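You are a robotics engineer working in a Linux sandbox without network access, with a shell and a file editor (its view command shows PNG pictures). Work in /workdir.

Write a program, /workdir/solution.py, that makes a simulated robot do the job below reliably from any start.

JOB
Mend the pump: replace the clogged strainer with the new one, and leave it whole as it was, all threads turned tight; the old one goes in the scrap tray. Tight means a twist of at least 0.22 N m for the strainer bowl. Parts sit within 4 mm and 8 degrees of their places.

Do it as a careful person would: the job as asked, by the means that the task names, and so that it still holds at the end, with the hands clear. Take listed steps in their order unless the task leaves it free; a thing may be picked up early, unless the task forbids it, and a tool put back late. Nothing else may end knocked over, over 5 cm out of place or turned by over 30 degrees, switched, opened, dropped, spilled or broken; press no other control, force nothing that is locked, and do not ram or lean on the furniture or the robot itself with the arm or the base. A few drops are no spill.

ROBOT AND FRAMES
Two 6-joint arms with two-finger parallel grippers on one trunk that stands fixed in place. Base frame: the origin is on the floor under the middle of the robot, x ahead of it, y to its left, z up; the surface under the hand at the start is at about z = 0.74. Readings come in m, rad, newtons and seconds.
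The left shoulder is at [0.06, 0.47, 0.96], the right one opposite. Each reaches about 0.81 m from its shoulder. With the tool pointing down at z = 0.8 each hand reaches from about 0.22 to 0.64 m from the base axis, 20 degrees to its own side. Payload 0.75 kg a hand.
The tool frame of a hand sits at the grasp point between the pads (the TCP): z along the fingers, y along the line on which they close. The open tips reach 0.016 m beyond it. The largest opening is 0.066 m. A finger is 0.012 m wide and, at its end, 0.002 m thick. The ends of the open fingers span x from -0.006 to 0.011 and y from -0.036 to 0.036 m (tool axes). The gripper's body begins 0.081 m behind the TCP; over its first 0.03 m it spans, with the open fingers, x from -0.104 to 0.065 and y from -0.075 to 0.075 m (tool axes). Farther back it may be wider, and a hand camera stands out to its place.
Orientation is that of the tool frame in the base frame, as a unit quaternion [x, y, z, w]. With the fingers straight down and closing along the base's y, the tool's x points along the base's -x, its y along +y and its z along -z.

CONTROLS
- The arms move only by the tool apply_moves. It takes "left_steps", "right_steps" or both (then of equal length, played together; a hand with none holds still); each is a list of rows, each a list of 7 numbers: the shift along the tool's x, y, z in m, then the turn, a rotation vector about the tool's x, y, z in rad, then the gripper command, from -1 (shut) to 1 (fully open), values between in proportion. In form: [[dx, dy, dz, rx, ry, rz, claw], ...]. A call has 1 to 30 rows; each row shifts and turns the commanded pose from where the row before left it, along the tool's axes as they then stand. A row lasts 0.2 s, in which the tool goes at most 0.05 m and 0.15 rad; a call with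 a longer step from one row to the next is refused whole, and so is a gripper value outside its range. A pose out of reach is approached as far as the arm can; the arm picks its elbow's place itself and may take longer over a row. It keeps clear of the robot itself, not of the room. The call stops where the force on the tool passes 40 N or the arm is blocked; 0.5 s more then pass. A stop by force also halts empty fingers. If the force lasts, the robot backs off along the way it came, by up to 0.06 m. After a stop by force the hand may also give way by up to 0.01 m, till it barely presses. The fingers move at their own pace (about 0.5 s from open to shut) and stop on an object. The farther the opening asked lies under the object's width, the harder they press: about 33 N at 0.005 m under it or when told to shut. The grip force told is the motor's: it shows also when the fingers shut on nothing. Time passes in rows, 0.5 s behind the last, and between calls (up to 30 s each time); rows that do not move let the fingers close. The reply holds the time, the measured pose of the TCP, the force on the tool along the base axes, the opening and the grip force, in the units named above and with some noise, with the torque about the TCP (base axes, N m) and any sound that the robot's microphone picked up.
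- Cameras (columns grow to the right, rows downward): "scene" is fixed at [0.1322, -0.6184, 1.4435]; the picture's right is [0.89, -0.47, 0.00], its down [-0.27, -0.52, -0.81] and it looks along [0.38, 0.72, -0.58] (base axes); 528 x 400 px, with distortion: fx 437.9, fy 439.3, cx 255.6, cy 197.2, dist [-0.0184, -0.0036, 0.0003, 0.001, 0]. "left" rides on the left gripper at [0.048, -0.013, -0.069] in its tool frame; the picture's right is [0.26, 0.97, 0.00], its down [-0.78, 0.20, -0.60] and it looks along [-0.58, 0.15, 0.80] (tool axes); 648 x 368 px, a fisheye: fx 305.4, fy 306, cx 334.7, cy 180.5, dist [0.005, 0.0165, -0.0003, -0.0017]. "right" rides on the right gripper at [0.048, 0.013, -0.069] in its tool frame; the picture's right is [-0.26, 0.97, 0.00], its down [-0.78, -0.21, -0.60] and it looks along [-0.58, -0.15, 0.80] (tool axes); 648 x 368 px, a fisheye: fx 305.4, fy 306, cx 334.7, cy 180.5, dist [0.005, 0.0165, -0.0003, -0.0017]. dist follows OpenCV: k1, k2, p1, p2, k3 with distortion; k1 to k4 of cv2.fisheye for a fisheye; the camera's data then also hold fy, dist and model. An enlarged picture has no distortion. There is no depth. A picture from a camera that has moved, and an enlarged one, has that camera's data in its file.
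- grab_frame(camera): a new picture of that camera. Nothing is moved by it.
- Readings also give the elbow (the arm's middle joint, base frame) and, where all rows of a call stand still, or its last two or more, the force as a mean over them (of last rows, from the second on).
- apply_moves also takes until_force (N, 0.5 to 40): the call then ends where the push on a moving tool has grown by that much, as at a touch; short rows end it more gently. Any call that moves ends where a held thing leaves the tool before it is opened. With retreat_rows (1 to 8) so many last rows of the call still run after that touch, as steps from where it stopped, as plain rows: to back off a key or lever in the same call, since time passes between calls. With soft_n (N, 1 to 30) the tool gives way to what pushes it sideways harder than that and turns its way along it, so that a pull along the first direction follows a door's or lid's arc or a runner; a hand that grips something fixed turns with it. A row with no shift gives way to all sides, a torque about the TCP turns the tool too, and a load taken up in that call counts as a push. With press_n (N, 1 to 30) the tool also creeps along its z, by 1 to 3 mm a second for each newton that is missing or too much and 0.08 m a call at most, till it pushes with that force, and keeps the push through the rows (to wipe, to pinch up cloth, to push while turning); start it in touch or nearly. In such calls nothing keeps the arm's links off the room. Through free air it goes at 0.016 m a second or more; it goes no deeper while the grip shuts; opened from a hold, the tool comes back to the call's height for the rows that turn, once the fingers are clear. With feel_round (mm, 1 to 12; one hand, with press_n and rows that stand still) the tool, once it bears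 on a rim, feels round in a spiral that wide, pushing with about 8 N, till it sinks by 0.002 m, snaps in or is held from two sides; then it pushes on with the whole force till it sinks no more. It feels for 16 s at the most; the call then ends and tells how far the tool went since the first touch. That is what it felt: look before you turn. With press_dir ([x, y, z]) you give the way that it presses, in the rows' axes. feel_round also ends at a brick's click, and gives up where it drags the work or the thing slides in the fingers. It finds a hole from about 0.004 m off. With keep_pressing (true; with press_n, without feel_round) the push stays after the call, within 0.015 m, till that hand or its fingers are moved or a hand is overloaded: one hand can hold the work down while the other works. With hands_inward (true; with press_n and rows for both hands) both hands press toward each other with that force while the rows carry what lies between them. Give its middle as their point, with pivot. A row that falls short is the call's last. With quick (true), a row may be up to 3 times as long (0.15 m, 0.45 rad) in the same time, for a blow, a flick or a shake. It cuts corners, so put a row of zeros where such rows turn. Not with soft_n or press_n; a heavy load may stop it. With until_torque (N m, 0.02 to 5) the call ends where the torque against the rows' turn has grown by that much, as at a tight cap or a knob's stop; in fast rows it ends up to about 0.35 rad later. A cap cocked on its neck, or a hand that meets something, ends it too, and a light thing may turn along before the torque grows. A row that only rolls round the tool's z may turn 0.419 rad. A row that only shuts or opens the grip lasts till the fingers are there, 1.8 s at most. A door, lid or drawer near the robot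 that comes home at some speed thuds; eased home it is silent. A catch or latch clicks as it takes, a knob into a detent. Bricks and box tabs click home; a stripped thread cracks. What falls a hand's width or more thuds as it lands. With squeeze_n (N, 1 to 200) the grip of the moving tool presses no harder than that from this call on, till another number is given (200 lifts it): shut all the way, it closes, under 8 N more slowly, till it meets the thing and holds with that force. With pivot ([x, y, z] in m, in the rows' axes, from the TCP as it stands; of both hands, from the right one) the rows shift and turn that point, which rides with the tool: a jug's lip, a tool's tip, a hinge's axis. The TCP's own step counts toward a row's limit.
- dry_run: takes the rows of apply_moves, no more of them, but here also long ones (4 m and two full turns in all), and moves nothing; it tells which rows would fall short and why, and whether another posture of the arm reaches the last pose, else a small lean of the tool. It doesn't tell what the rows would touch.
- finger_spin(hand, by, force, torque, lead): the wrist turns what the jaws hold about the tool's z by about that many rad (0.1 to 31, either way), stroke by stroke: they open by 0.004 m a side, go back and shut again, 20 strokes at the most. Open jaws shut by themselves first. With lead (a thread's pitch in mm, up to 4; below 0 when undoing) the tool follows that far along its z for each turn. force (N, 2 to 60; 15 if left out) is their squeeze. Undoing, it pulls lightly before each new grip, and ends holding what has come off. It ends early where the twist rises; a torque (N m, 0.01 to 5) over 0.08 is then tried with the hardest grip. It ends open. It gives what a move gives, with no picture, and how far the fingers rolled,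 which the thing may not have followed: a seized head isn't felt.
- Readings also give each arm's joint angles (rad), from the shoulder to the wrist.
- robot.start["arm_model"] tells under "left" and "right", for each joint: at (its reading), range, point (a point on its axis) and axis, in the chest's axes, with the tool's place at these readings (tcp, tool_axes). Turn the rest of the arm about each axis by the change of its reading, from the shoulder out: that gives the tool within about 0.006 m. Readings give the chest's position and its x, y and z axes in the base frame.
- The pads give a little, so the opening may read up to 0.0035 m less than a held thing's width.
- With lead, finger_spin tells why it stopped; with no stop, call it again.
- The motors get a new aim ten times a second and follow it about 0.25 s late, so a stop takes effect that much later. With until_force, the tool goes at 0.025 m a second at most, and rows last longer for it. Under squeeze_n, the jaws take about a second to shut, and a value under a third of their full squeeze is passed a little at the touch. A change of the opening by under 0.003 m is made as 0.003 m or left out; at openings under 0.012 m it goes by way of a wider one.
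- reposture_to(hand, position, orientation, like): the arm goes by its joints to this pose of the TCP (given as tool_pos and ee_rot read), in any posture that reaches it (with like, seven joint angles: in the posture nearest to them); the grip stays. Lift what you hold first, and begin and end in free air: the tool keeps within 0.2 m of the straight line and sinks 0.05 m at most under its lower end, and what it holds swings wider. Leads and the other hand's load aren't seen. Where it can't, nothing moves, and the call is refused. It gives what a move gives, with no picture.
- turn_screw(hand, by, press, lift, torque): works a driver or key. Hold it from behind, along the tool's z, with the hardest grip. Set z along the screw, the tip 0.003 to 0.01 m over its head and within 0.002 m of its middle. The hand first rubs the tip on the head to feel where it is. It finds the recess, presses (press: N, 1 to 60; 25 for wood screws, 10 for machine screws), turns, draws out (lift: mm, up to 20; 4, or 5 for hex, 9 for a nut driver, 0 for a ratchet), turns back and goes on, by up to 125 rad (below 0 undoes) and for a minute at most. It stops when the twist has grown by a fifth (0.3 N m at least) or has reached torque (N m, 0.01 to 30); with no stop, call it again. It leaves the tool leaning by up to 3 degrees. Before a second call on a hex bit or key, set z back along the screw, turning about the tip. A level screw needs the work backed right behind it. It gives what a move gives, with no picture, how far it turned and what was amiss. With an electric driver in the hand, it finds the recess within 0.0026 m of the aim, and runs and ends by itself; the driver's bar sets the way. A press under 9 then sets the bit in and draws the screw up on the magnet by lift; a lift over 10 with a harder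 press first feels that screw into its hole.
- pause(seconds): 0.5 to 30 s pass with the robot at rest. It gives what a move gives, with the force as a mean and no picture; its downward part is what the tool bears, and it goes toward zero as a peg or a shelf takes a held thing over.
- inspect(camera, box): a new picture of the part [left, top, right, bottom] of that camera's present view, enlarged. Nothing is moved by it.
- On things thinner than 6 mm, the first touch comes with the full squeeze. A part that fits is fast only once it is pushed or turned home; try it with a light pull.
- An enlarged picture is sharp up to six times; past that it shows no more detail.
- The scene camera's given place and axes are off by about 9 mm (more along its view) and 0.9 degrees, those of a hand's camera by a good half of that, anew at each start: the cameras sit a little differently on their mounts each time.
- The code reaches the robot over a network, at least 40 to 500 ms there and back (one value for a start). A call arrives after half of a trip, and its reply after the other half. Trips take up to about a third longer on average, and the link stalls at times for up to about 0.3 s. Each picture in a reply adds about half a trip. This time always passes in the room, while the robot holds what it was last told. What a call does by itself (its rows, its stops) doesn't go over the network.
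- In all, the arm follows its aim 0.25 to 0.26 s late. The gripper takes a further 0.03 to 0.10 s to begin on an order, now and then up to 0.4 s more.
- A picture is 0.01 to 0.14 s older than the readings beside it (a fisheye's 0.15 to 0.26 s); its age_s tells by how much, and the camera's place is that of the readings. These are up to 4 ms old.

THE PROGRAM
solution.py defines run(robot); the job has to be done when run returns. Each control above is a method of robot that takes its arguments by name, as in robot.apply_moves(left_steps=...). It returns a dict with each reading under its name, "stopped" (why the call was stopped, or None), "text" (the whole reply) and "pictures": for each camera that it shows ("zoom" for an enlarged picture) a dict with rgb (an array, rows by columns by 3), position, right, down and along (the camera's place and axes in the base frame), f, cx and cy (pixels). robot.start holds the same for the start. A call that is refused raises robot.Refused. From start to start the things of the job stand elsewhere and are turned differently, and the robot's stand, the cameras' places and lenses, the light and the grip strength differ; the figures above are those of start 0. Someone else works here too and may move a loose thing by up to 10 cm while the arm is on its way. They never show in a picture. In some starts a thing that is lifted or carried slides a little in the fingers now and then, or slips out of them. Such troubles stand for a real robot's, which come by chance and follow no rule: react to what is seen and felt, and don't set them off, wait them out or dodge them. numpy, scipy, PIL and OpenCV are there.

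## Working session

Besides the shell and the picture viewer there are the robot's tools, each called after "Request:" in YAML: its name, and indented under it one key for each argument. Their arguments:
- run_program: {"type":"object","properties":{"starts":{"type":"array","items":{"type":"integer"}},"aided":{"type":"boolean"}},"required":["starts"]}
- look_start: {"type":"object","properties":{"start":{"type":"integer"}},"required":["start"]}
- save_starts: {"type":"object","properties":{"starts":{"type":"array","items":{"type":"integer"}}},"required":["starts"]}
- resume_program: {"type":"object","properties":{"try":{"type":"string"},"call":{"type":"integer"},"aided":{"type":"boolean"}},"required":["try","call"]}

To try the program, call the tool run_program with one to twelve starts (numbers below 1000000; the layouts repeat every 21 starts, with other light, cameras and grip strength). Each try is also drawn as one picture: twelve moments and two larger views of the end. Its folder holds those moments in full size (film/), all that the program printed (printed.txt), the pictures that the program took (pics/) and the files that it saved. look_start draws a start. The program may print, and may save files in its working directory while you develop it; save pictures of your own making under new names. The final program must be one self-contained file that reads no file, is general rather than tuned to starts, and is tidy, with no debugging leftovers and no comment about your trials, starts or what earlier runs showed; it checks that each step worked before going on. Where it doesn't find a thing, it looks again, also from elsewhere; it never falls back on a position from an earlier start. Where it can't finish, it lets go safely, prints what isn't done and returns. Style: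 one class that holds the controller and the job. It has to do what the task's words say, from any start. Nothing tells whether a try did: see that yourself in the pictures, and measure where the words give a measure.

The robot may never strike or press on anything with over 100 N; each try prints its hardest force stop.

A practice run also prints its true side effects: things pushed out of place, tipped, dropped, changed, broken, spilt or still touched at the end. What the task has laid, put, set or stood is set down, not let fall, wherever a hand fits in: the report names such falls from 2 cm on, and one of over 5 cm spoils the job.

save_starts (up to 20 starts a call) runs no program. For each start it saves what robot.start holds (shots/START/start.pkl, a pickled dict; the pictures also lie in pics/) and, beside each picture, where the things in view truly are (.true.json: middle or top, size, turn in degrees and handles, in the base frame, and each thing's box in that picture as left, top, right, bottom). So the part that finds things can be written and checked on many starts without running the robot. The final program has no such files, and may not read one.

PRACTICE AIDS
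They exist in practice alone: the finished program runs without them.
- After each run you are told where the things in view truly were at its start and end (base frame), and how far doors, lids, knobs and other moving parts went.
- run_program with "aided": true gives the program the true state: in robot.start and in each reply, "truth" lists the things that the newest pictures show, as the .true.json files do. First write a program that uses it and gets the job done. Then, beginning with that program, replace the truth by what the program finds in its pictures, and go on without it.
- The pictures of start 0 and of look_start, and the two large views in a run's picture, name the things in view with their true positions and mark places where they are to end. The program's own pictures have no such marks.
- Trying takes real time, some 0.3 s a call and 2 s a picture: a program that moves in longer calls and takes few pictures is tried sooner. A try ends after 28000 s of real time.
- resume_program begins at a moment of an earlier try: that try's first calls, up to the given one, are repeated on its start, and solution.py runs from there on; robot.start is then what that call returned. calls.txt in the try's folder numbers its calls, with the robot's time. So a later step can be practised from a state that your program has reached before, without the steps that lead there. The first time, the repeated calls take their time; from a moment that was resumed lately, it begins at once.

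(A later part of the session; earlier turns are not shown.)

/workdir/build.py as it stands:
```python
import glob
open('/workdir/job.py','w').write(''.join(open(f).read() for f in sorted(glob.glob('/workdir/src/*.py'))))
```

```bash
cd /workdir && python3 build.py && sed -n 1,420p job.py
```

```text
"""Replace the clogged strainer of the paint feed pump.

The arms calibrate themselves from their own pictures, map the bench, take the bowl, spring, disc and
old strainer off the rod, put the old strainer in the scrap tray, and build the pump up again.
A part's pose has its origin in the middle of the part's top face and its z axis out of that face.
"""
from contextlib import suppress
from itertools import islice, product
from types import SimpleNamespace

import cv2
import numpy as np
from scipy.optimize import least_squares
from scipy.spatial.transform import Rotation

UP = np.array([0.0, 0.0, 1.0])
SIDE = {'left': 1.0, 'right': -1.0}
JOINTS = [0, 1, 3, 4, 5, 6]
# Lag of each joint behind its aim: a fixed share and one that grows with the tool's lever arm.
FRICTION = np.array([[2.5, 2.7, 7.3, 1.8, 3.2, 3.8], [0, 34, 0, 0, 0, 0]]) / 1000
SAG = np.array([[0, -3.8, 4.6, 0, 2.3, 0], [0, 60, 0, 0, 30, 0]]) / 1000
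LINK, WRIST, REACH, MAX_OPENING = 0.303, 0.2, 0.59, 0.066
# Corners of a finger in the tool frame, y counted outward from its pad.
FINGER = [(x, y, z) for xs, out, z in [((-0.004, 0.009), 0.004, 0.019), ((-0.015, 0.008), 0.03, -0.032), ((-0.028, 0.03), 0.024, -0.048),
                                       ((-0.028, 0.025), 0.024, -0.07)] for x in xs for y in (-0.002, out)]
# The corners of the open fingertips that stand out in a hand's pictures.
TIPS = np.array([(0.0087, -0.033, 0.016), (0.0087, 0.033, 0.016)])
# Balls (x, y, z, radius) that enclose a finger and the rest of the hand.
FINGER_BALLS = [(0.002, 0.002, 0.01, 0.007), (0.002, 0.005, -0.01, 0.013), (0.001, 0.008, -0.032, 0.02), (0, 0.01, -0.056, 0.025)]
HAND_BALLS = [(0, y, -0.1, 0.028) for y in (-0.054, -0.018, 0.018, 0.054)] + [
    (-0.078, 0, -0.115, 0.037), (-0.04, 0, -0.115, 0.036), (0.056, 0, -0.085, 0.028), (0, 0, -0.15, 0.045), (0, 0, -0.2, 0.05)]
# Angles between the fingers and a part's axis: for one that stands, to stand a lying one up, and to take it from straight above.
PITCHES, SLANT, ACROSS = (0.0, 0.15, 0.3, 0.45, 0.6, 0.75, 0.9, -0.3, -0.6), -0.75, -np.pi / 2
GAPS, VEERS, RETRIES = (0.015, 0.007, 0.001), (0.0, 0.8, -0.8), 6
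WIDE = (100, 0, 548, 368)
CELL = 0.002
GRID = np.stack(np.meshgrid(np.arange(0.16, 0.86, CELL), np.arange(-0.6, 0.6, CELL), indexing='ij'), axis=-1)

BOWL, SPRING, DISC, OLD, NEW = 'bowl', 'spring', 'sealing disc', 'old strainer', 'new strainer'
# top: height of the top face over the bench when fitted; depth: how far under that face the fingers cross the part's axis,
# and pad: how far beyond the grasp point they do; rims: (depth, radius, arc) of the circles that show as edges from the top,
# and bands: (depth, radius) of those that show from the side; walls: (from depth, to depth, radius).
STRAINER = dict(radius=0.015, hole=0.0076, height=0.07, top=0.139, depth=0.015, pad=0.005, squeeze=20,
                rims=[(0, 0.015, 'all'), (0, 0.0076, 'all'), (0.07, 0.015, 'near')],
                bands=[(0, 0.015), (0.07, 0.015)], walls=[(0.005, 0.07, 0.0148)])
PARTS = {
    BOWL: SimpleNamespace(radius=0.0255, hole=0, height=0.129, top=0.184, depth=0.012, pad=0.0, squeeze=200, colour='grey',
                          rims=[(0.001, 0.0257, 'far'), (0.0225, 0.026, 'near'), (0.107, 0.0224, 'near'), (0.129, 0.0257, 'near')],
                          bands=[(0, 0.025), (0.0225, 0.026), (0.11, 0.0257), (0.129, 0.0257)],
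                          walls=[(0.002, 0.022, 0.026), (0.113, 0.129, 0.0257)]),
    SPRING: SimpleNamespace(radius=0.0118, hole=0.0094, height=0.024, top=0.175, depth=0.011, pad=0.008, squeeze=20, colour='white',
                            rims=[(0.0015, 0.0116, 'far'), (0.0015, 0.0093, 'all'), (0.022, 0.0116, 'near')],
                            bands=[(0.001, 0.0114), (0.023, 0.0114)], walls=[(0.003, 0.022, 0.0116)]),
    DISC: SimpleNamespace(radius=0.0175, hole=0.0076, height=0.012, top=0.151, depth=0.004, pad=0.011, squeeze=20, colour='red',
                          rims=[(0, 0.0175, 'all'), (0, 0.0076, 'all'), (0.012, 0.0175, 'near')],
                          bands=[(0, 0.0175), (0.012, 0.0175)], walls=[(0, 0.012, 0.0175)]),
    OLD: SimpleNamespace(colour='teal', **STRAINER),
    NEW: SimpleNamespace(colour='white', **STRAINER),
}
ROD_TOP, ROD_RADIUS, THREAD_LENGTH, THREAD_LEAD = 0.167, 0.007, 0.009, 0.003 / (2 * np.pi)
# Twists as read, which hold up to 0.1 N m of the wrist's own friction, and the wrist's range for a stroke.
SNUG, ENOUGH, TIGHT, STROKE = 0.17, 0.32, 0.42, 5.0
# Boxes (low corner, high corner) round the pump, from the foot of its rod: x to the back, y along the motor.
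PUMP = [((-0.037, -0.037, 0), (0.06, 0.037, 0.056)), ((0.005, -0.062, 0), (0.04, 0.062, 0.045)),
        ((0.06, -0.045, 0), (0.195, 0.295, 0.16)), ((0.08, -0.04, 0), (0.17, 0.25, 0.193))]
# The leaflet leans back from this foot by this angle, beside the pump.
LEAFLET_FOOT, LEAFLET_LEAN, LEAFLET = (0.168, -0.05, 0), 0.52, ((0, -0.43, 0), (0.1, 0, 0.31))
PLATFORM = ((-0.3, -0.6, 0), (0.2, 0.6, 0.86))
TRAY_FLOOR, TRAY_RIM, PEG_BOARD = 0.004, 0.03, 0.008


def turn(vector):
    return cv2.Rodrigues(np.array(vector, float))[0]


def rotvec(matrix):
    return Rotation.from_matrix(matrix).as_rotvec()


def unit(vectors):
    return vectors / np.linalg.norm(vectors, axis=-1, keepdims=True)


def frame(position, rotation=np.eye(3)):
    out = np.eye(4)
    out[:3, :3], out[:3, 3] = rotation, position
    return out


def apply(pose, points):
    return np.asarray(points) @ pose[:3, :3].T + pose[:3, 3]


def raised(pose, height):
    return frame(UP * height) @ pose


def spun(pose, angle):
    return pose @ frame(np.zeros(3), turn(UP * angle))


def downward(position, yaw=0.0, pitch=0.0, roll=0.0):
    """Tool pose with the fingers down and the camera facing `yaw`; `pitch` swings the fingers that way."""
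    return frame(position, turn(UP * yaw) @ np.diag([-1.0, 1.0, -1.0]) @ turn([0, -pitch, 0]) @ turn([roll, 0, 0]))


def lying(name, middle, heading):
    """The pose of a part that lies round a middle, its top end toward `heading` and its x axis up."""
    return frame(middle, turn(UP * (heading + np.pi)) @ turn([0, -np.pi / 2, 0])) @ frame(UP * PARTS[name].height / 2)


def middle_of(name, pose):
    return apply(pose, UP * -PARTS[name].height / 2)


def gape(name):
    """How far the fingers open round a part."""
    return min(2 * PARTS[name].radius + 0.018, MAX_OPENING)


def stands(pose):
    return pose[2, 2] > 0.7


def alike(name, pose):
    """The poses in which a part looks the same: turned about its axis if it stands, end for end if it lies."""
    if stands(pose):
        return [spun(pose, yaw) for yaw in np.arange(36) * np.pi / 18]
    return [pose] if name == BOWL else [pose, pose @ frame(UP * -PARTS[name].height, turn([np.pi, 0, 0]))]


def ramp(value, low, high):
    return np.clip((value - low) / (high - low), 0, 1)


class PumpRepair:
    def __init__(self, robot):
        self.robot = robot
        self.state = dict(robot.start)
        self.offsets = {hand: np.zeros(6) for hand in SIDE}
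        self.command = {hand: self.tool(hand) for hand in SIDE}
        self.mount = {hand: np.linalg.inv(self.tool(hand)) @ self.given(robot.start['pictures'][hand]) for hand in SIDE}
        self.camera = dict(self.mount)
        self.width = dict.fromkeys(SIDE, MAX_OPENING)
        self.gape = MAX_OPENING
        self.adrift = set()
        self.busy = self.main = None
        self.views = []
        self.table = 0.74
        self.table_tint = self.bare = self.pump = self.tray = None
        self.fitted = [OLD, DISC, SPRING, BOWL]
        self.rise = dict.fromkeys(PARTS, 0.0)
        self.where = {}
        self.held = self.astray = None
        self.wound = 0.0
        self.setbacks = 0
        self.todo = [('calibrate_arm', 'left'), ('calibrate_arm', 'right'), ('find_things', 'bench'),
                     ('set_aside', BOWL), ('set_aside', SPRING), ('set_aside', DISC), ('scrap', OLD),
                     ('refit', NEW), ('refit', DISC), ('refit', SPRING), ('refit', BOWL), ('tighten', BOWL), ('check_scrap', OLD)]

    # ---- kinematics

    def forward(self, hand, q):
        """Tool pose and Jacobian at joint angles q."""
        model = self.robot.start['arm_model'][hand]
        moved = frame(self.robot.start['chest position'])
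        axes, points = [], []
        for angle, joint in zip(q, JOINTS):
            axis, point = unit(np.array(model['axis'][joint])), np.array(model['point'][joint])
            axes.append(moved[:3, :3] @ axis)
            points.append(apply(moved, point))
            rotation = turn(axis * (angle - model['at'][joint]))
            moved = moved @ frame(point - rotation @ point, rotation)
        left, _, right = np.linalg.svd(np.transpose(model['tool_axes']))
        tool = moved @ frame(model['tcp'], left @ right)
        return tool, np.vstack([np.cross(axes, tool[:3, 3] - np.array(points)).T, np.transpose(axes)])

    def inverse(self, hand, tool, seed):
        q = np.array(seed, float)
        for _ in range(60):
            now, jacobian = self.forward(hand, q)
            error = np.r_[tool[:3, 3] - now[:3, 3], rotvec(tool[:3, :3] @ now[:3, :3].T)]
            if np.abs(error).max() < 1e-6:
                return q
            step = np.linalg.solve(jacobian.T @ jacobian + 1e-7 * np.eye(6), jacobian.T @ error)
            q += step * min(1.0, 0.3 / np.abs(step).max())
            q[2] = max(q[2], 0.1)
        raise RuntimeError(f'the {hand} hand cannot reach {tool[:3, 3].round(3)}')

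    def posture(self, hand, tool):
        """The elbow-up joint angles of a pose, with the wrist's roll in its middle turn."""
        bearing = self.bearing(hand, tool[:3, 3] - WRIST * tool[:3, 2])
        roll = np.angle(complex(tool[1, 1], -tool[0, 1]) * np.exp(-1j * bearing))
        q = self.inverse(hand, tool, [-bearing, 0.4, 1.2, 0.0, 1.3, roll])
        if q[4] < 0:
            q[3:] = q[3] + np.pi, -q[4], q[5] + np.pi
        return np.angle(np.exp(1j * q))

    def joints(self, hand):
        return np.array(self.state[hand + '_joint angles'])[JOINTS] + self.offsets[hand]

    def tool(self, hand):
        return self.forward(hand, self.joints(hand))[0]

    def shoulder(self, hand):
        return np.add(self.robot.start['chest position'], self.robot.start['arm_model'][hand]['point'][1])

    def bearing(self, hand, point):
        away = point - self.shoulder(hand)
        return np.arctan2(away[1], away[0])

    def stretch(self, hand, tools):
        """Distance from the shoulder to the wrist."""
        return np.linalg.norm(tools[..., :3, 3] - WRIST * tools[..., :3, 2] - self.shoulder(hand), axis=-1)

    # ---- motion

    def aim(self, hand, q, way=0):
        """The pose to command for a posture: it leads each joint by its sag and, along its way, by its friction."""
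        lever = -self.forward(hand, q)[1][2]
        lead = way * (FRICTION[0] + FRICTION[1] * lever) - (SAG[0] + SAG[1] * lever)
        return self.forward(hand, q + lead - self.offsets[hand])[0]

    def anchor(self, hand):
        """Give the arm an absolute aim where it stands, so that the relative rows start from a known pose."""
        here = self.aim(hand, self.joints(hand))
        position, orientation = here[:3, 3].round(4), Rotation.from_matrix(here[:3, :3]).as_quat().round(4)
        try:
            self.state.update(self.robot.reposture_to(hand=hand, position=position.tolist(), orientation=orientation.tolist(),
                                                      like=self.state[hand + '_joint angles']))
            self.command[hand] = frame(position, Rotation.from_quat(orientation).as_matrix())
            self.adrift.discard(hand)
        except self.robot.Refused:
            self.adrift.add(hand)

    def send(self, hand, commands, **options):
        """Command a series of poses; return why the robot stopped short, or None."""
        rows, claw = [], 2 * self.width[hand] / MAX_OPENING - 1
        for command in commands:
            step = np.linalg.inv(self.command[hand]) @ command
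            row = np.r_[step[:3, 3], rotvec(step[:3, :3]), claw].round(4)
            rows.append(row.tolist())
            self.command[hand] = self.command[hand] @ frame(row[:3], turn(row[3:6]))
        self.state.update(self.robot.apply_moves(**{hand + '_steps': rows}, **options))
        stopped = self.state['stopped']
        if stopped:
            self.command[hand] = self.forward(hand, self.joints(hand) - self.offsets[hand])[0]
        if stopped or hand in self.adrift:
            self.anchor(hand)
        self.check_grip()
        return stopped

    def follow(self, hand, path):
        steps = np.diff(path, axis=0)
        ways = np.sign(steps) * (np.abs(steps) > 0.001 / len(steps))
        commands = [self.aim(hand, q, way) for q, way in [*zip(path[1:], ways), *[(path[-1], ways[-1])] * 2, (path[-1], 0)]]
        for i in range(0, len(commands), 30):
            stopped = self.send(hand, commands[i:i + 30])
            if stopped:
                raise RuntimeError(f'the {hand} hand was stopped: {stopped}')

    def line(self, hand, q, goal, step):
        """Joint path along a straight line from posture q to a pose."""
        start = self.forward(hand, q)[0]
        shift, spin = goal[:3, 3] - start[:3, 3], rotvec(goal[:3, :3] @ start[:3, :3].T)
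        count = int(max(np.linalg.norm(shift) / step, np.linalg.norm(spin) / 0.1)) + 1
        path = [q]
        for share in np.arange(1, count + 1) / count:
            path.append(self.inverse(hand, frame(start[:3, 3] + shift * share, turn(spin * share) @ start[:3, :3]), path[-1]))
        return path

    def move(self, hand, *goals, step=0.02):
        path = [self.joints(hand)]
        for goal in goals:
            path += self.line(hand, path[-1], goal, step)[1:]
        self.follow(hand, path)

    def settle(self, hand, goal, tolerance=0.001):
        trim = np.zeros(3)
        for _ in range(4):
            miss = self.tool(hand)[:3, 3] - goal[:3, 3]
            if np.linalg.norm(miss * [1, 1, 0.5]) < tolerance:
                return
            trim -= 0.3 * np.clip(miss, -0.003, 0.003)
            self.move(hand, frame(trim) @ goal)

    def lower(self, hand, goal):
        """Go gently down to a pose, a second time if the arm lags; return how far above it the tool stays."""
        for extra in (0.0, 0.001):
            self.move(hand, raised(goal, -extra), step=0.003)
            lag = self.tool(hand)[2, 3] - goal[2, 3]
            if lag < 0.004:
                break
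        return lag

    def set_width(self, hand, width, squeeze=200):
        self.width[hand] = min(width, MAX_OPENING)
        self.send(hand, [self.command[hand]], squeeze_n=squeeze)

    # ---- pictures

    @staticmethod
    def given(picture):
        return frame(picture['position'], turn(rotvec(np.c_[picture['right'], picture['down'], picture['along']])))

    def look(self, hand, box=WIDE):
        self.state.update(self.robot.pause(seconds=0.5))
        self.check_grip()
        picture = self.robot.inspect(camera=hand, box=[int(round(edge)) for edge in box])['pictures']['zoom']
        view = SimpleNamespace(hand=hand, rgb=picture['rgb'], f=picture['f'], middle=np.array([picture['cx'], picture['cy']]),
                               given=self.given(picture), reading=self.joints(hand) - self.offsets[hand],
                               width=self.state[hand + '_opening'], load=self.load(hand), cache={})
        return self.pose_view(view)

    def pose_view(self, view):
        hand = view.hand
        view.q = self.inverse(hand, view.given @ np.linalg.inv(self.mount[hand]), view.reading)
        view.tool = self.forward(hand, view.q + self.offsets[hand])[0]
        view.camera = view.tool @ self.camera[hand]
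        return view

    def look_at(self, hand, name, pose, margin):
        """An enlarged picture of a part and a margin round it."""
        lens, part = self.robot.start['pictures'][hand], PARTS[name]
        ends = apply(np.linalg.inv(self.tool(hand) @ self.camera[hand]) @ pose, [(0, 0, 0), (0, 0, -part.height)])
        pixels = [lens['cx'], lens['cy']] + lens['f'] * np.arccos(unit(ends)[:, 2:]) * unit(ends[:, :2])
        radii = lens['f'] * (part.radius + margin) / np.linalg.norm(ends, axis=1, keepdims=True)
        low, high, size = (pixels - radii).min(0), (pixels + radii).max(0), np.array(lens['rgb'].shape[1::-1])
        half = np.clip((high - low).max() / 2, 40, size[1] / 2)
        middle = np.clip((low + high) / 2, half, size - half)
        view = self.look(hand, np.r_[middle - half, middle + half])
        if part.top < ROD_TOP and np.linalg.norm(pose[:3, 3] - self.seat(name)[:3, 3]) < 0.015:
            end = [(ROD_RADIUS * np.cos(angle), ROD_RADIUS * np.sin(angle), z) for angle in np.arange(0, 6.3, 0.4) for z in (part.top, ROD_TOP)]
            self.hide(view, apply(self.pump, end))
        return view

    @staticmethod
    def project(view, points):
        local = apply(np.linalg.inv(view.camera), points)
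        return local[..., :2] / np.maximum(local[..., 2:], 1e-3) * view.f + view.middle

    def sample(self, view, image, points):
        """Values of a picture-sized image at a two-dimensional array of points; zero outside the picture."""
        return cv2.remap(image, self.project(view, points).astype(np.float32), None, cv2.INTER_LINEAR)

    # ---- calibration

    def survey(self, hand):
        """Pictures of the bench from postures that turn every joint; other ones after a setback."""
        side, extra, views = SIDE[hand], 0.012 * self.setbacks, []
        for x, y, height, yaw, pitch, roll in [
                (0.30, 0.12, 0.34, -0.3, 0.0, 0.0), (0.27, 0.06, 0.29, 0.2, -0.35, 0.0), (0.38, 0.12, 0.28, 0.5, 0.0, 0.0),
                (0.44, 0.20, 0.29, -0.2, 0.35, 0.0), (0.40, 0.16, 0.27, -0.9, 0.0, 0.0), (0.30, 0.10, 0.26, -0.5, -0.1, 0.3),
                (0.28, 0.22, 0.26, -0.4, 0.45, 0.0), (0.27, 0.24, 0.36, -0.5, -0.3, 0.0), (0.40, 0.32, 0.34, -1.0, 0.0, 0.0),
                (0.33, 0.30, 0.30, -0.3, 0.0, -0.3), (0.32, 0.20, 0.26, 0.2, 0.0, 0.0), (0.32, 0.20, 0.32, -0.5, -0.2, 0.0)]:
            tool = downward([x + extra, y * side, self.table + height + extra], yaw * side, pitch, roll * side)
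            self.travel(hand, self.within_reach(hand, tool))
            views.append(self.look(hand))
        return views

    @staticmethod
    def matches(views):
        """Rows of (view, other view, ray, other ray) for features that two pictures share."""
        sift, matcher = cv2.SIFT_create(1200, contrastThreshold=0.015, enable_precise_upscale=True), cv2.BFMatcher()
        features, pairs = [], []
        for view in views:
            points, codes = sift.detectAndCompute(cv2.cvtColor(view.rgb, cv2.COLOR_RGB2GRAY), None)
            flat = (cv2.KeyPoint_convert(points) - view.middle) / view.f
            features.append((unit(np.c_[flat, np.ones(len(flat))]), np.sqrt(codes / codes.sum(1, keepdims=True))))
        for i, (rays, codes) in enumerate(features):
            for j, (other_rays, other_codes) in enumerate(features[:i]):
                found = [(rays[a.queryIdx], other_rays[a.trainIdx]) for a, b in matcher.knnMatch(codes, other_codes, k=2)
                         if a.distance < 0.75 * b.distance]
                if len(found) >= 15:
                    pairs += [(i, j, *u, *v) for u, v in found if np.linalg.norm(u - v) > 0.01]
        return np.array(pairs)

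    def tip_rays(self, views):
        """The rays from a hand's camera to the corners of its fingertips, which stay dark in all its pictures."""
        light, view, rays = np.sort([view.rgb.max(-1) for view in views], axis=0)[-3], views[0], []
        for tip in TIPS:
            middle = self.project(view, apply(view.tool, tip))
            crop = cv2.resize(cv2.getRectSubPix(light, (110, 110), tuple(middle)), None, fx=4, fy=4, interpolation=cv2.INTER_CUBIC)
            labels = cv2.connectedComponents(cv2.threshold(crop, 0, 1, cv2.THRESH_BINARY_INV | cv2.THRESH_OTSU)[1])[1]
            pixels = np.argwhere(labels == 1 + np.bincount(labels.ravel(), minlength=2)[1:].argmax())[:, ::-1]
            outward = pixels @ [-0.6 * np.sign(tip[1]), -1]
            corner = middle + (pixels[outward >= outward.max() - 1.5].mean(0) - 219.5) / 4
            rays.append(unit(np.r_[(corner - view.middle) / view.f, 1]))
        return np.array(rays)

    def calibrate(self, hand, views):
        """Find the joint offsets and the camera mount that make the matched rays of all pictures meet and fit the fingertips."""
        mounts = np.array([np.linalg.inv(self.forward(hand, view.reading)[0]) @ view.given for view in views])
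        mount = self.mount[hand] = frame(np.median(mounts[:, :3, 3], axis=0), Rotation.from_matrix(mounts[:, :3, :3]).mean().as_matrix())
        angles = [self.pose_view(view).q for view in views]
        pairs, rays = self.matches(views), self.tip_rays(views)
        if len(pairs) < 300:
            raise RuntimeError(f'the {hand} camera sees too little to be calibrated')
        i, j = pairs[:, :2].astype(int).T
        spread = np.array([0.03, 0.003, 0.01, 0.06, 0.04, 0.06] + [0.004] * 3 + [0.008] * 3)
        drift = self.forward(hand, angles[-1])[1][:3] * spread[:6] / 0.005

        def misses(x):
            x = x * spread
            cameras = np.array([self.forward(hand, q + x[:6])[0] for q in angles]) @ mount @ frame(x[6:9], turn(x[9:]))
            a = np.einsum('nij,nj->ni', cameras[i, :3, :3], pairs[:, 2:5])
            b = np.einsum('nij,nj->ni', cameras[j, :3, :3], pairs[:, 5:8])
            base = cameras[i, :3, 3] - cameras[j, :3, 3]
            across_a, across_b = np.cross(base, a), np.cross(base, b)
            return (across_a * b).sum(1) / np.sqrt((across_a ** 2 + across_b ** 2).sum(1))

        def tip_misses(x):
            x = x * spread
            return (unit(apply(np.linalg.inv(mount @ frame(x[6:9], turn(x[9:]))), TIPS)) - rays).ravel() / 0.001

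        x = np.zeros(12)
        for scale in np.repeat([0.02, 0.008, 0.003, 0.0015, 0.001], 3):
            weight = 1 / (1 + (misses(x) / scale) ** 2) / (6 * scale)
            x = least_squares(lambda y: np.r_[misses(y) * weight, tip_misses(y), drift @ y[:6], y], x, max_nfev=3).x
        if np.sum(np.abs(misses(x)) < 0.002) < max(400, 0.15 * len(pairs)):
```

```bash
cd /workdir && sed -n 420,760p job.py
```

```text
        if np.sum(np.abs(misses(x)) < 0.002) < max(400, 0.15 * len(pairs)):
            raise RuntimeError(f'the pictures of the {hand} camera do not agree with each other')
        x *= spread
        self.offsets[hand], self.camera[hand] = x[:6], mount @ frame(x[6:9], turn(x[9:]))
        for view in views:
            self.pose_view(view)

    # ---- the bench

    def tint(self, rgb, colour):
        """How well each pixel fits a named colour, from 0 to 1."""
        red, green, blue = np.moveaxis(np.log(rgb.astype(np.float32) + 6), -1, 0)
        light = np.maximum(red, np.maximum(green, blue))
        grey = ramp(light - np.minimum(red, np.minimum(green, blue)), 0.45, 0.25)
        if colour == 'red':
            return ramp(red - green, 0.55, 0.8) * ramp(blue - green, 0.35, 0.15)
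        if colour == 'purple':
            return ramp(red - green, 0.1, 0.3) * ramp(blue - green, 0.05, 0.2)
        if colour == 'teal':
            return ramp(np.minimum(green, blue) - red, 0.1, 0.3)
        if colour == 'white':
            return grey * ramp(light, 4.5, 5.0)
        if colour == 'grey':
            return np.maximum(grey, ramp(light, 3.8, 3.3))
        return ramp(np.hypot(red - green - self.table_tint[0], blue - green - self.table_tint[1]), 0.36, 0.22)

    def tinted(self, view, colour):
        if colour not in view.cache:
            view.cache[colour] = self.tint(view.rgb, colour).astype(np.float32)
        return view.cache[colour]

    def flatten(self, view, height, grid=GRID):
        """The picture laid on a level plane over the bench, and where that is neither outside it nor hidden by the hand."""
        points = np.dstack([grid, np.full(grid.shape[:2], self.table + height)])
        free = self.unhidden(view).copy()
        for *centre, radius in view.load:
            centre = apply(view.tool, centre)
            size = 1.4 * radius * view.f / np.linalg.norm(centre - view.camera[:3, 3])
            cv2.circle(free, self.project(view, centre).clip(-9000, 9000).astype(int).tolist(), int(size), 0, -1)
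        return self.sample(view, cv2.GaussianBlur(view.rgb, (0, 0), 0.7), points), self.sample(view, free, points) > 0.99

    def unhidden(self, view):
        """Mask of the pixels that the hand's own fingers, and whatever else is known to be in the way, leave free."""
        if 'free' not in view.cache:
            view.cache['free'] = np.ones(view.rgb.shape[:2], np.float32)
            for side in (1, -1):
                self.hide(view, apply(view.tool, [(x, side * (view.width / 2 + y), z) for x, y, z in FINGER]))
        return view.cache['free']

    def hide(self, view, corners):
        cv2.fillConvexPoly(self.unhidden(view), cv2.convexHull(self.project(view, corners).clip(-9000, 9000).astype(np.int32)), 0)

    def colour_share(self, views, colour, height, grid=GRID):
        flat = [self.flatten(view, height, grid) for view in views]
        return sum(self.tint(image, colour) * valid for image, valid in flat) / (sum(valid * 1.0 for _, valid in flat) + 0.5)

    def top_score(self, views, name, height, grid=GRID):
        """How well the pictures show the round top of a part at each cell of a level plane over the bench."""
        part, cell = PARTS[name], grid[1, 0, 0] - grid[0, 0, 0]
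        span = np.arange(-int(part.radius / cell) - 2, int(part.radius / cell) + 3) * cell
        offset = span[:, None] + 1j * span
        circle = sum(np.exp(-((abs(offset) - r) / cell) ** 2) / r for r in (part.radius, part.hole) if r)
        circle = circle * np.exp(2j * np.angle(offset)) / circle.sum()
        face = (abs(offset) > part.hole) & (abs(offset) < part.radius)
        total, seen = 0, 0
        for view in views:
            image, valid = self.flatten(view, height, grid)
            light = np.sqrt(image.astype(np.float32) + 10)
            slope = cv2.Sobel(light, -1, 0, 1) + 1j * cv2.Sobel(light, -1, 1, 0)
            edges = (slope ** 2).sum(2) / ((abs(slope) ** 2).sum(2) + 25)
            outline = cv2.filter2D(edges.real, -1, circle.real) + cv2.filter2D(edges.imag, -1, circle.imag)
            plain = self.tint(image, part.colour) * (1 - abs(edges) * (name == BOWL))
            score = np.sqrt(np.maximum(outline * cv2.filter2D(plain, -1, face / face.sum()), 0))
            valid = cv2.erode(valid.astype(np.uint8), face.astype(np.uint8))
            total, seen = total + valid * cv2.dilate(score, np.ones((3, 3))), seen + valid
        return cv2.GaussianBlur(total / (seen + 0.05 * len(views)), (0, 0), 0.7)

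    def best_top(self, views, name, heights, grid=GRID):
        """The likeliest place of a part's top and its score."""
        scores = np.array([self.top_score(views, name, height, grid) for height in heights])
        level, *cell = np.unravel_index(scores.argmax(), scores.shape)
        return np.r_[grid[tuple(cell)], self.table + heights[level]], scores.max()

    @staticmethod
    def on_map(values, points):
        """Values of a map of the bench under an array of points."""
        cells = np.clip(np.round((points[..., :2] - GRID[0, 0]) / CELL).astype(int), 0, np.array(values.shape) - 1)
        return values[cells[..., 0], cells[..., 1]]

    def top_view(self, views):
        """The bench from straight above, as most pictures show it."""
        images, valid = (np.array(column) for column in zip(*[self.flatten(view, 0) for view in views]))
        ordered = np.sort(np.where(valid[..., None], images, 255), axis=0)
        return np.take_along_axis(ordered, (valid.sum(0) // 2).clip(0, len(views) - 1)[None, ..., None], axis=0)[0]

    def best_pump(self, views, image):
        """The likeliest pose of the pump and its score: a round cap with the purple body behind it, squared to the edge of the base."""
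        caps, purple = self.top_score(views, BOWL, PARTS[BOWL].top), self.colour_share(views, 'purple', 0.08)
        peaks = np.where(caps == cv2.dilate(caps, np.ones((25, 25))), caps, 0)
        body = [(x, y, 0) for x in np.arange(0.06, 0.13, 0.01) for y in np.arange(-0.03, 0.24, 0.01)]
        base = [(x, y, 0) for x in np.arange(0.03, 0.11, CELL) for y in np.arange(0.07, 0.24, CELL)]
        light = cv2.GaussianBlur(image[..., 1].astype(np.float32), (0, 0), 1.5)
        edges = (cv2.Sobel(light, -1, 0, 1) + 1j * cv2.Sobel(light, -1, 1, 0)) ** 2
        guesses = []
        for cell in zip(*np.unravel_index(np.argsort(-peaks, axis=None)[:20], peaks.shape)):
            poses = [frame([*GRID[cell], self.table], turn(UP * yaw)) for yaw in np.arange(-1.6, 1.6, 0.03)]
            shares = [self.on_map(purple, apply(pose, body)).mean() for pose in poses]
            pose = poses[np.argmax(shares)]
            skew = np.angle(self.on_map(edges, apply(pose, base)).sum() * complex(pose[0, 0], -pose[1, 0]) ** 2) / 2
            guesses.append((spun(pose, np.clip(skew, -0.25, 0.25)), max(shares) * caps[cell]))
        return max(guesses, key=lambda guess: guess[1])

    def map_bare(self, image):
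        """Mark the bench's bare cells: of its colour, free of edges, and joined to the strip in front of the pump."""
        front = apply(self.pump, [(x, y, 0) for x in np.arange(-0.14, -0.06, 0.01) for y in np.arange(-0.1, 0.1, 0.01)])
        front = front[front[:, 0] > PLATFORM[1][0]]
        red, green, blue = (self.on_map(channel, front) for channel in np.moveaxis(np.log(image + 6.0), -1, 0))
        self.table_tint = np.median(red - green), np.median(blue - green)
        light = cv2.GaussianBlur(np.log(image[..., 1] + 6.0), (0, 0), 1.0)
        smooth = np.hypot(cv2.Sobel(light, -1, 0, 1), cv2.Sobel(light, -1, 1, 0)) < 0.45
        smooth &= light < np.log(cv2.medianBlur(np.ascontiguousarray(image[..., 1]), 71) + 6.0) + 0.22
        labels = cv2.connectedComponents((smooth & (self.tint(image, 'bench') > 0.5)).astype(np.uint8), connectivity=4)[1]
        bare = labels == 1 + np.bincount(self.on_map(labels, front), minlength=2)[1:].argmax()
        self.bare = cv2.morphologyEx(bare.astype(np.uint8), cv2.MORPH_CLOSE, np.ones((13, 13))) > 0

    def map_tray(self, views):
        """Mark the tray's cells: the largest patch that is red both at the height of its floor and at that of its rim."""
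        red = np.minimum(*[self.colour_share(views, 'red', height) for height in (TRAY_FLOOR, TRAY_RIM)]) > 0.4
        labels = cv2.connectedComponents(cv2.morphologyEx(red.astype(np.uint8), cv2.MORPH_CLOSE, np.ones((5, 5))))[1]
        tray = (labels == 1 + np.bincount(labels.ravel(), minlength=2)[1:].argmax()).astype(np.uint8)
        if tray.sum() * CELL ** 2 < 0.009:
            return False
        self.tray = cv2.fillConvexPoly(tray, cv2.convexHull(cv2.findNonZero(tray)), 1) > 0
        return True

    @staticmethod
    def room(cells):
        return cv2.distanceTransform(np.pad(cells, 1).astype(np.uint8), cv2.DIST_L2, 5)[1:-1, 1:-1] * CELL

    @staticmethod
    def patch(point, reach, cell):
        span = np.arange(-reach, reach + cell / 2, cell)
        return np.stack(np.meshgrid(point[0] + span, point[1] + span, indexing='ij'), axis=-1)

    # ---- outlines

    @staticmethod
    def outline(view, name, pose):
        """Points and tangents, in the part's own frame, of the edges that it shows to a camera."""
        eye = apply(np.linalg.inv(pose), view.camera[:3, 3])
        facing, away = np.arctan2(eye[1], eye[0]), np.hypot(*eye[:2])
        points, tangents = [], []
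        limit = np.arccos(min(PARTS[name].radius / away, 1))
        for depth, radius, arc in PARTS[name].rims:
            low, high = {'all': (0, 2 * np.pi), 'near': (-limit, limit), 'far': (limit, 2 * np.pi - limit)}[arc]
            for angle in facing + np.arange(low + 0.05, high, 0.12):
                points.append((radius * np.cos(angle), radius * np.sin(angle), -depth))
                tangents.append((-np.sin(angle), np.cos(angle), 0))
        for (first, last, radius), angle in product(PARTS[name].walls * bool(limit > 0.5), (facing - limit, facing + limit)):
            for depth in np.linspace(first, last, 12):
                points.append((radius * np.cos(angle), radius * np.sin(angle), -depth))
                tangents.append(UP)
        return np.array(points), np.array(tangents)

    def trace(self, view, name, pose):
        """The outline's points that no finger hides, with their pixels and their normals in the picture."""
        points, tangents = self.outline(view, name, pose)
        shown = self.sample(view, self.unhidden(view), apply(pose, points)[None])[0] > 0.99
        if shown.sum() < 20:
            shown[:] = True
        points, tangents = points[shown], tangents[shown]
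        pixels = self.project(view, apply(pose, points))
        along = unit(self.project(view, apply(pose, points + 1e-4 * tangents)) - pixels)
        return points, pixels, along[:, ::-1] * [-1, 1]

    @staticmethod
    def edge_strength(view, pixels, normals, blur):
        """From 0 to 1: how clearly the picture has an edge across these normals at a two-dimensional array of pixels."""
        blur = round(max(blur, 1.0), 1)
        if blur not in view.cache:
            image = cv2.GaussianBlur(np.sqrt(view.rgb.astype(np.float32) + 10), (0, 0), blur)
            view.cache[blur] = [cv2.Sobel(image, -1, dx, 1 - dx, scale=2 * blur) for dx in (1, 0)]
        gx, gy = (cv2.remap(slope, pixels.astype(np.float32), None, cv2.INTER_LINEAR) for slope in view.cache[blur])
        across = np.linalg.norm(gx * normals[..., :1] + gy * normals[..., 1:], axis=-1)
        along = np.linalg.norm(gy * normals[..., :1] - gx * normals[..., 1:], axis=-1)
        strength = np.maximum(across - 1.5 * along, 0)
        return strength / (strength + 4)

    def face_colour(self, view, name, poses):
        """The share of the part's own colour on its top face, for each of an array of poses."""
        part = PARTS[name]
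        ring = [np.exp(1j * angle) * (part.hole + share * (part.radius - part.hole)) for angle in np.arange(16) * np.pi / 8 for share in (0.3, 0.8)]
        points = np.c_[np.real(ring), np.imag(ring), np.zeros(32), np.ones(32)] @ poses[:, :3].transpose(0, 2, 1)
        shown = self.sample(view, self.unhidden(view), points)
        return (self.sample(view, self.tinted(view, part.colour), points) * shown).sum(1) / (shown.sum(1) + 1)

    def fit(self, view, name, pose, reach, spread):
        """Fit a part to a picture: try shifts and tilts within `reach` in its own frame, then pull it onto the edges.

        Returns its pose, the share of its outline that lies on edges, and the share of its own colour on its top."""
        scale = view.f / np.linalg.norm(pose[:3, 3] - view.camera[:3, 3])
        steps = [0.001, 0.001, 0.002, 0.015, 0.015]
        axes = [np.arange(-round(r / step), round(r / step) + 1) * step for r, step in zip(reach, steps)]
        changes = np.stack(np.meshgrid(*axes), axis=-1).reshape(-1, 5)
        poses = np.tile(np.eye(4), (len(changes), 1, 1))
        poses[:, :3, 3], poses[:, :3, :3] = changes[:, :3], Rotation.from_rotvec(np.pad(changes[:, 3:], ((0, 0), (0, 1)))).as_matrix()
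        poses = pose @ poses
        points, _, normals = self.trace(view, name, pose)
        pixels = self.project(view, np.c_[points, np.ones(len(points))] @ poses[:, :3].transpose(0, 2, 1))
        score = self.edge_strength(view, pixels, normals, 0.0005 * scale).mean(1) * (0.5 + self.face_colour(view, name, poses))
        x = changes[np.argmax(score * np.exp(-0.01 * ((changes / spread) ** 2).sum(1)))]

        def placed(change):
            return pose @ frame(change[:3], turn([*change[3:], 0]))

        def misses(change):
            return ((self.project(view, apply(placed(change), points)) - marks) * normals).sum(1) / scale

        offsets = np.linspace(-1, 1, 41)[:, None]
        for span in (0.001, 0.0007, 0.0005):
            points, pixels, normals = self.trace(view, name, placed(x))
            strength = self.edge_strength(view, pixels + offsets[..., None] * span * scale * normals, normals, 0.00018 * scale)
            strength[1:-1] *= (strength[1:-1] >= strength[2:]) & (strength[1:-1] >= strength[:-2])
            strength[[0, -1]] = 0
            best = (strength * np.exp(-offsets ** 2)).argmax(0)
            marks, weight = pixels + offsets[best] * span * scale * normals, strength[best, np.arange(len(best))]
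            for _ in range(3):
                trust = weight / (1 + (misses(x) / (0.4 * span)) ** 2) / 0.0006
                x = least_squares(lambda y: np.r_[misses(y) * trust, y / spread], x, x_scale=spread, max_nfev=3).x
        return placed(x), np.mean((weight > 0.2) & (np.abs(misses(x)) < 0.0003)), self.face_colour(view, name, placed(x)[None])[0]

    def flank_score(self, view, name, poses, blur):
        """How well a picture shows a part from its side, for each of an array of poses, and the share of it in sight."""
        part = PARTS[name]
        eye = np.einsum('nji,nj->ni', poses[:, :3, :3], view.camera[:3, 3] - poses[:, :3, 3])

        def place(marks, swing=0.0, slide=0.0):
            angle, depth, radius = np.transpose(marks)
            ring = radius * np.exp(1j * (np.arctan2(eye[:, 1:2], eye[:, :1]) + angle + swing))
            return np.dstack(np.broadcast_arrays(ring.real, ring.imag, slide - depth, 1)) @ poses[:, :3].transpose(0, 2, 1)

        def edges(marks, blur, **along):
            pixels = self.project(view, place(marks))
            normals = unit(self.project(view, place(marks, **along)) - pixels)[..., ::-1] * [-1, 1]
            return self.edge_strength(view, pixels, normals, blur * view.f / np.linalg.norm(eye[len(eye) // 2])).mean(1)

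        def share(marks, colour):
            return self.sample(view, self.tinted(view, colour), place(marks)).mean(1)

        walls = [(depth, radius) for first, last, radius in part.walls for depth in np.linspace(first, last, 8)[1:-1]]
        sides, face = ([(angle, *wall) for wall in walls for angle in (-spread, spread)] for spread in (1.5, 0.5))
        bands = [(angle, *band) for band in part.bands for angle in np.linspace(-1.0, 1.0, 5)]
        beside = [(angle, depth, part.radius + 0.008) for depth in np.linspace(-0.01, part.height + 0.01, 5) for angle in (-1.5, 1.5)]
        beside += [(angle, depth, part.radius) for depth in (-0.018, part.height + 0.018) for angle in (-1, 0, 1)]
        inside = np.minimum(3 * edges(face, 0.0004, swing=0.01) if name == SPRING else (share(face, part.colour) + 0.1) / 0.6, 1)
        outside = np.minimum(share(beside, 'bench') + share(beside, 'red') + 0.1, 0.9) / 0.9
        score = np.sqrt(edges(sides, blur, slide=1e-4) * edges(bands, blur, swing=0.01) * inside * outside)
        return score, self.sample(view, self.unhidden(view), place(sides + bands)).mean(1)

    def best_lying(self, views, name, point, reach):
        """The likeliest pose of a part that lies on the bench or in the tray round a point, and its score."""
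        def judge(cells, headings, blur):
            middles = np.c_[cells, self.table + PARTS[name].radius + TRAY_FLOOR * self.on_map(self.tray, cells)]
            best = []
            for heading in headings:
                poses = np.tile(lying(name, np.zeros(3), heading), (len(cells), 1, 1))
                poses[:, :3, 3] += middles
                scores, shown = np.swapaxes([self.flank_score(view, name, poses, blur) for view in views], 0, 1)
                scores = (scores * (shown > 0.9)).sum(0) / np.maximum((shown > 0.9).sum(0), 2)
                best += [(scores[i], cells[i], heading, poses[i]) for i in np.argsort(-scores)[:2]]
            return sorted(best, key=lambda entry: -entry[0])

        cells = self.patch(point, reach, 0.003).reshape(-1, 2)
        cells = cells[self.distance(np.c_[cells, np.full(len(cells), self.table + 0.01)], self.obstacles(name)) > 0.005]
        cells = cells[self.colour_share(views, 'bench', PARTS[name].radius, cells[None])[0] < 0.9 + 0.2 * (name == BOWL)]
        if not len(cells):
            return None, 0.0
        rough = judge(cells, np.arange(0, np.pi * (2 if name == BOWL else 1), 0.13), 0.002)[:8]
        score, _, _, pose = max((judge(self.patch(cell, 0.005, 0.001).reshape(-1, 2), heading + np.arange(-0.12, 0.13, 0.03), 0.001)[0]
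                                 for _, cell, heading, _ in rough), key=lambda entry: entry[0])
        return pose, score

    # ---- planning

    def obstacles(self, without=None):
        """Boxes (pose, low corner, high corner) round all that stands on the bench but one part."""
        boxes = [(np.eye(4), *PLATFORM)]
        if self.pump is not None:
            boxes += [(self.pump, *box) for box in PUMP]
            boxes.append((self.pump @ frame(LEAFLET_FOOT, turn([0, LEAFLET_LEAN, 0])), *LEAFLET))
            if without not in self.fitted:
                radius = max([ROD_RADIUS] + [PARTS[name].radius for name in self.fitted])
                top = max([ROD_TOP] + [PARTS[name].top for name in self.fitted])
                boxes.append((self.pump, (-radius, -radius, 0), (radius, radius, top)))
        if self.tray is not None:
            middle, size, angle = cv2.minAreaRect(GRID[self.tray].astype(np.float32))
            for quarter in range(4):
                x, y = np.roll(size, quarter) / 2
                boxes.append((spun(frame([*middle, self.table]), np.radians(angle + 90 * quarter)), (x - 0.003, -y, 0), (x, y, TRAY_RIM)))
        for name, pose in self.where.items():
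            if name != without:
                part = PARTS[name]
                boxes.append((pose, (-part.radius, -part.radius, -part.height), (part.radius, part.radius, 0)))
        return boxes

    @staticmethod
    def distance(points, boxes):
        """How far each of an array of points is from the nearest box."""
        nearest = np.inf
        for pose, low, high in boxes:
            local = apply(np.linalg.inv(pose), points)
            nearest = np.minimum(nearest, np.linalg.norm(local - np.clip(local, low, high), axis=-1))
        return nearest

    def load(self, hand):
        """Balls, in the tool frame, that enclose what a hand holds."""
        if not self.held or self.held.hand != hand:
            return []
        part = PARTS[self.held.name]
        return [(*apply(self.held.grip, UP * -depth), part.radius) for depth in np.linspace(0, max(part.height - part.radius, 0), 7)]

    def forearm(self, hand, tools):
        """The wrist and the direction from it to the elbow."""
        wrist = tools[..., :3, 3] - WRIST * tools[..., :3, 2]
        half = (self.shoulder(hand) - wrist) / 2
        rise = np.sqrt(np.maximum(LINK ** 2 - (half ** 2).sum(-1, keepdims=True), 0))
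        return wrist, unit(half + rise * unit(np.cross(half, np.cross(UP, half))))

    def clearance(self, hand, tools, width, boxes, load=()):
        """The smallest gap that the hand, its load and the forearm leave, for an array of tool poses."""
        balls = np.array([(x, side * (width / 2 + y), z, r) for x, y, z, r in FINGER_BALLS for side in (1, -1)] + HAND_BALLS + list(load))
        wrist, direction = self.forearm(hand, tools)
        centres = np.concatenate([balls[:, :3] @ tools[..., :3, :3].swapaxes(-1, -2) + tools[..., None, :3, 3],
                                  wrist[..., None, :] + np.arange(1, 5)[:, None] * 0.06 * direction[..., None, :]], axis=-2)
        radii = np.r_[balls[:, 3], [0.045] * 4]
        floor = centres[..., 2] - self.table + np.where(np.arange(len(radii)) < 4, 0.035, 0.008)
        return (np.minimum(floor, self.distance(centres, boxes)) - radii).min(-1)

    def stance(self, hand, pose, grip, name=None, least=-0.002, veer=0.0, reach=REACH):
        """The roomiest tool pose that has the frame `grip` at `pose` or at one like it; None if all are cramped."""
        tools = np.array(alike(name, pose)) @ np.linalg.inv(grip)
```

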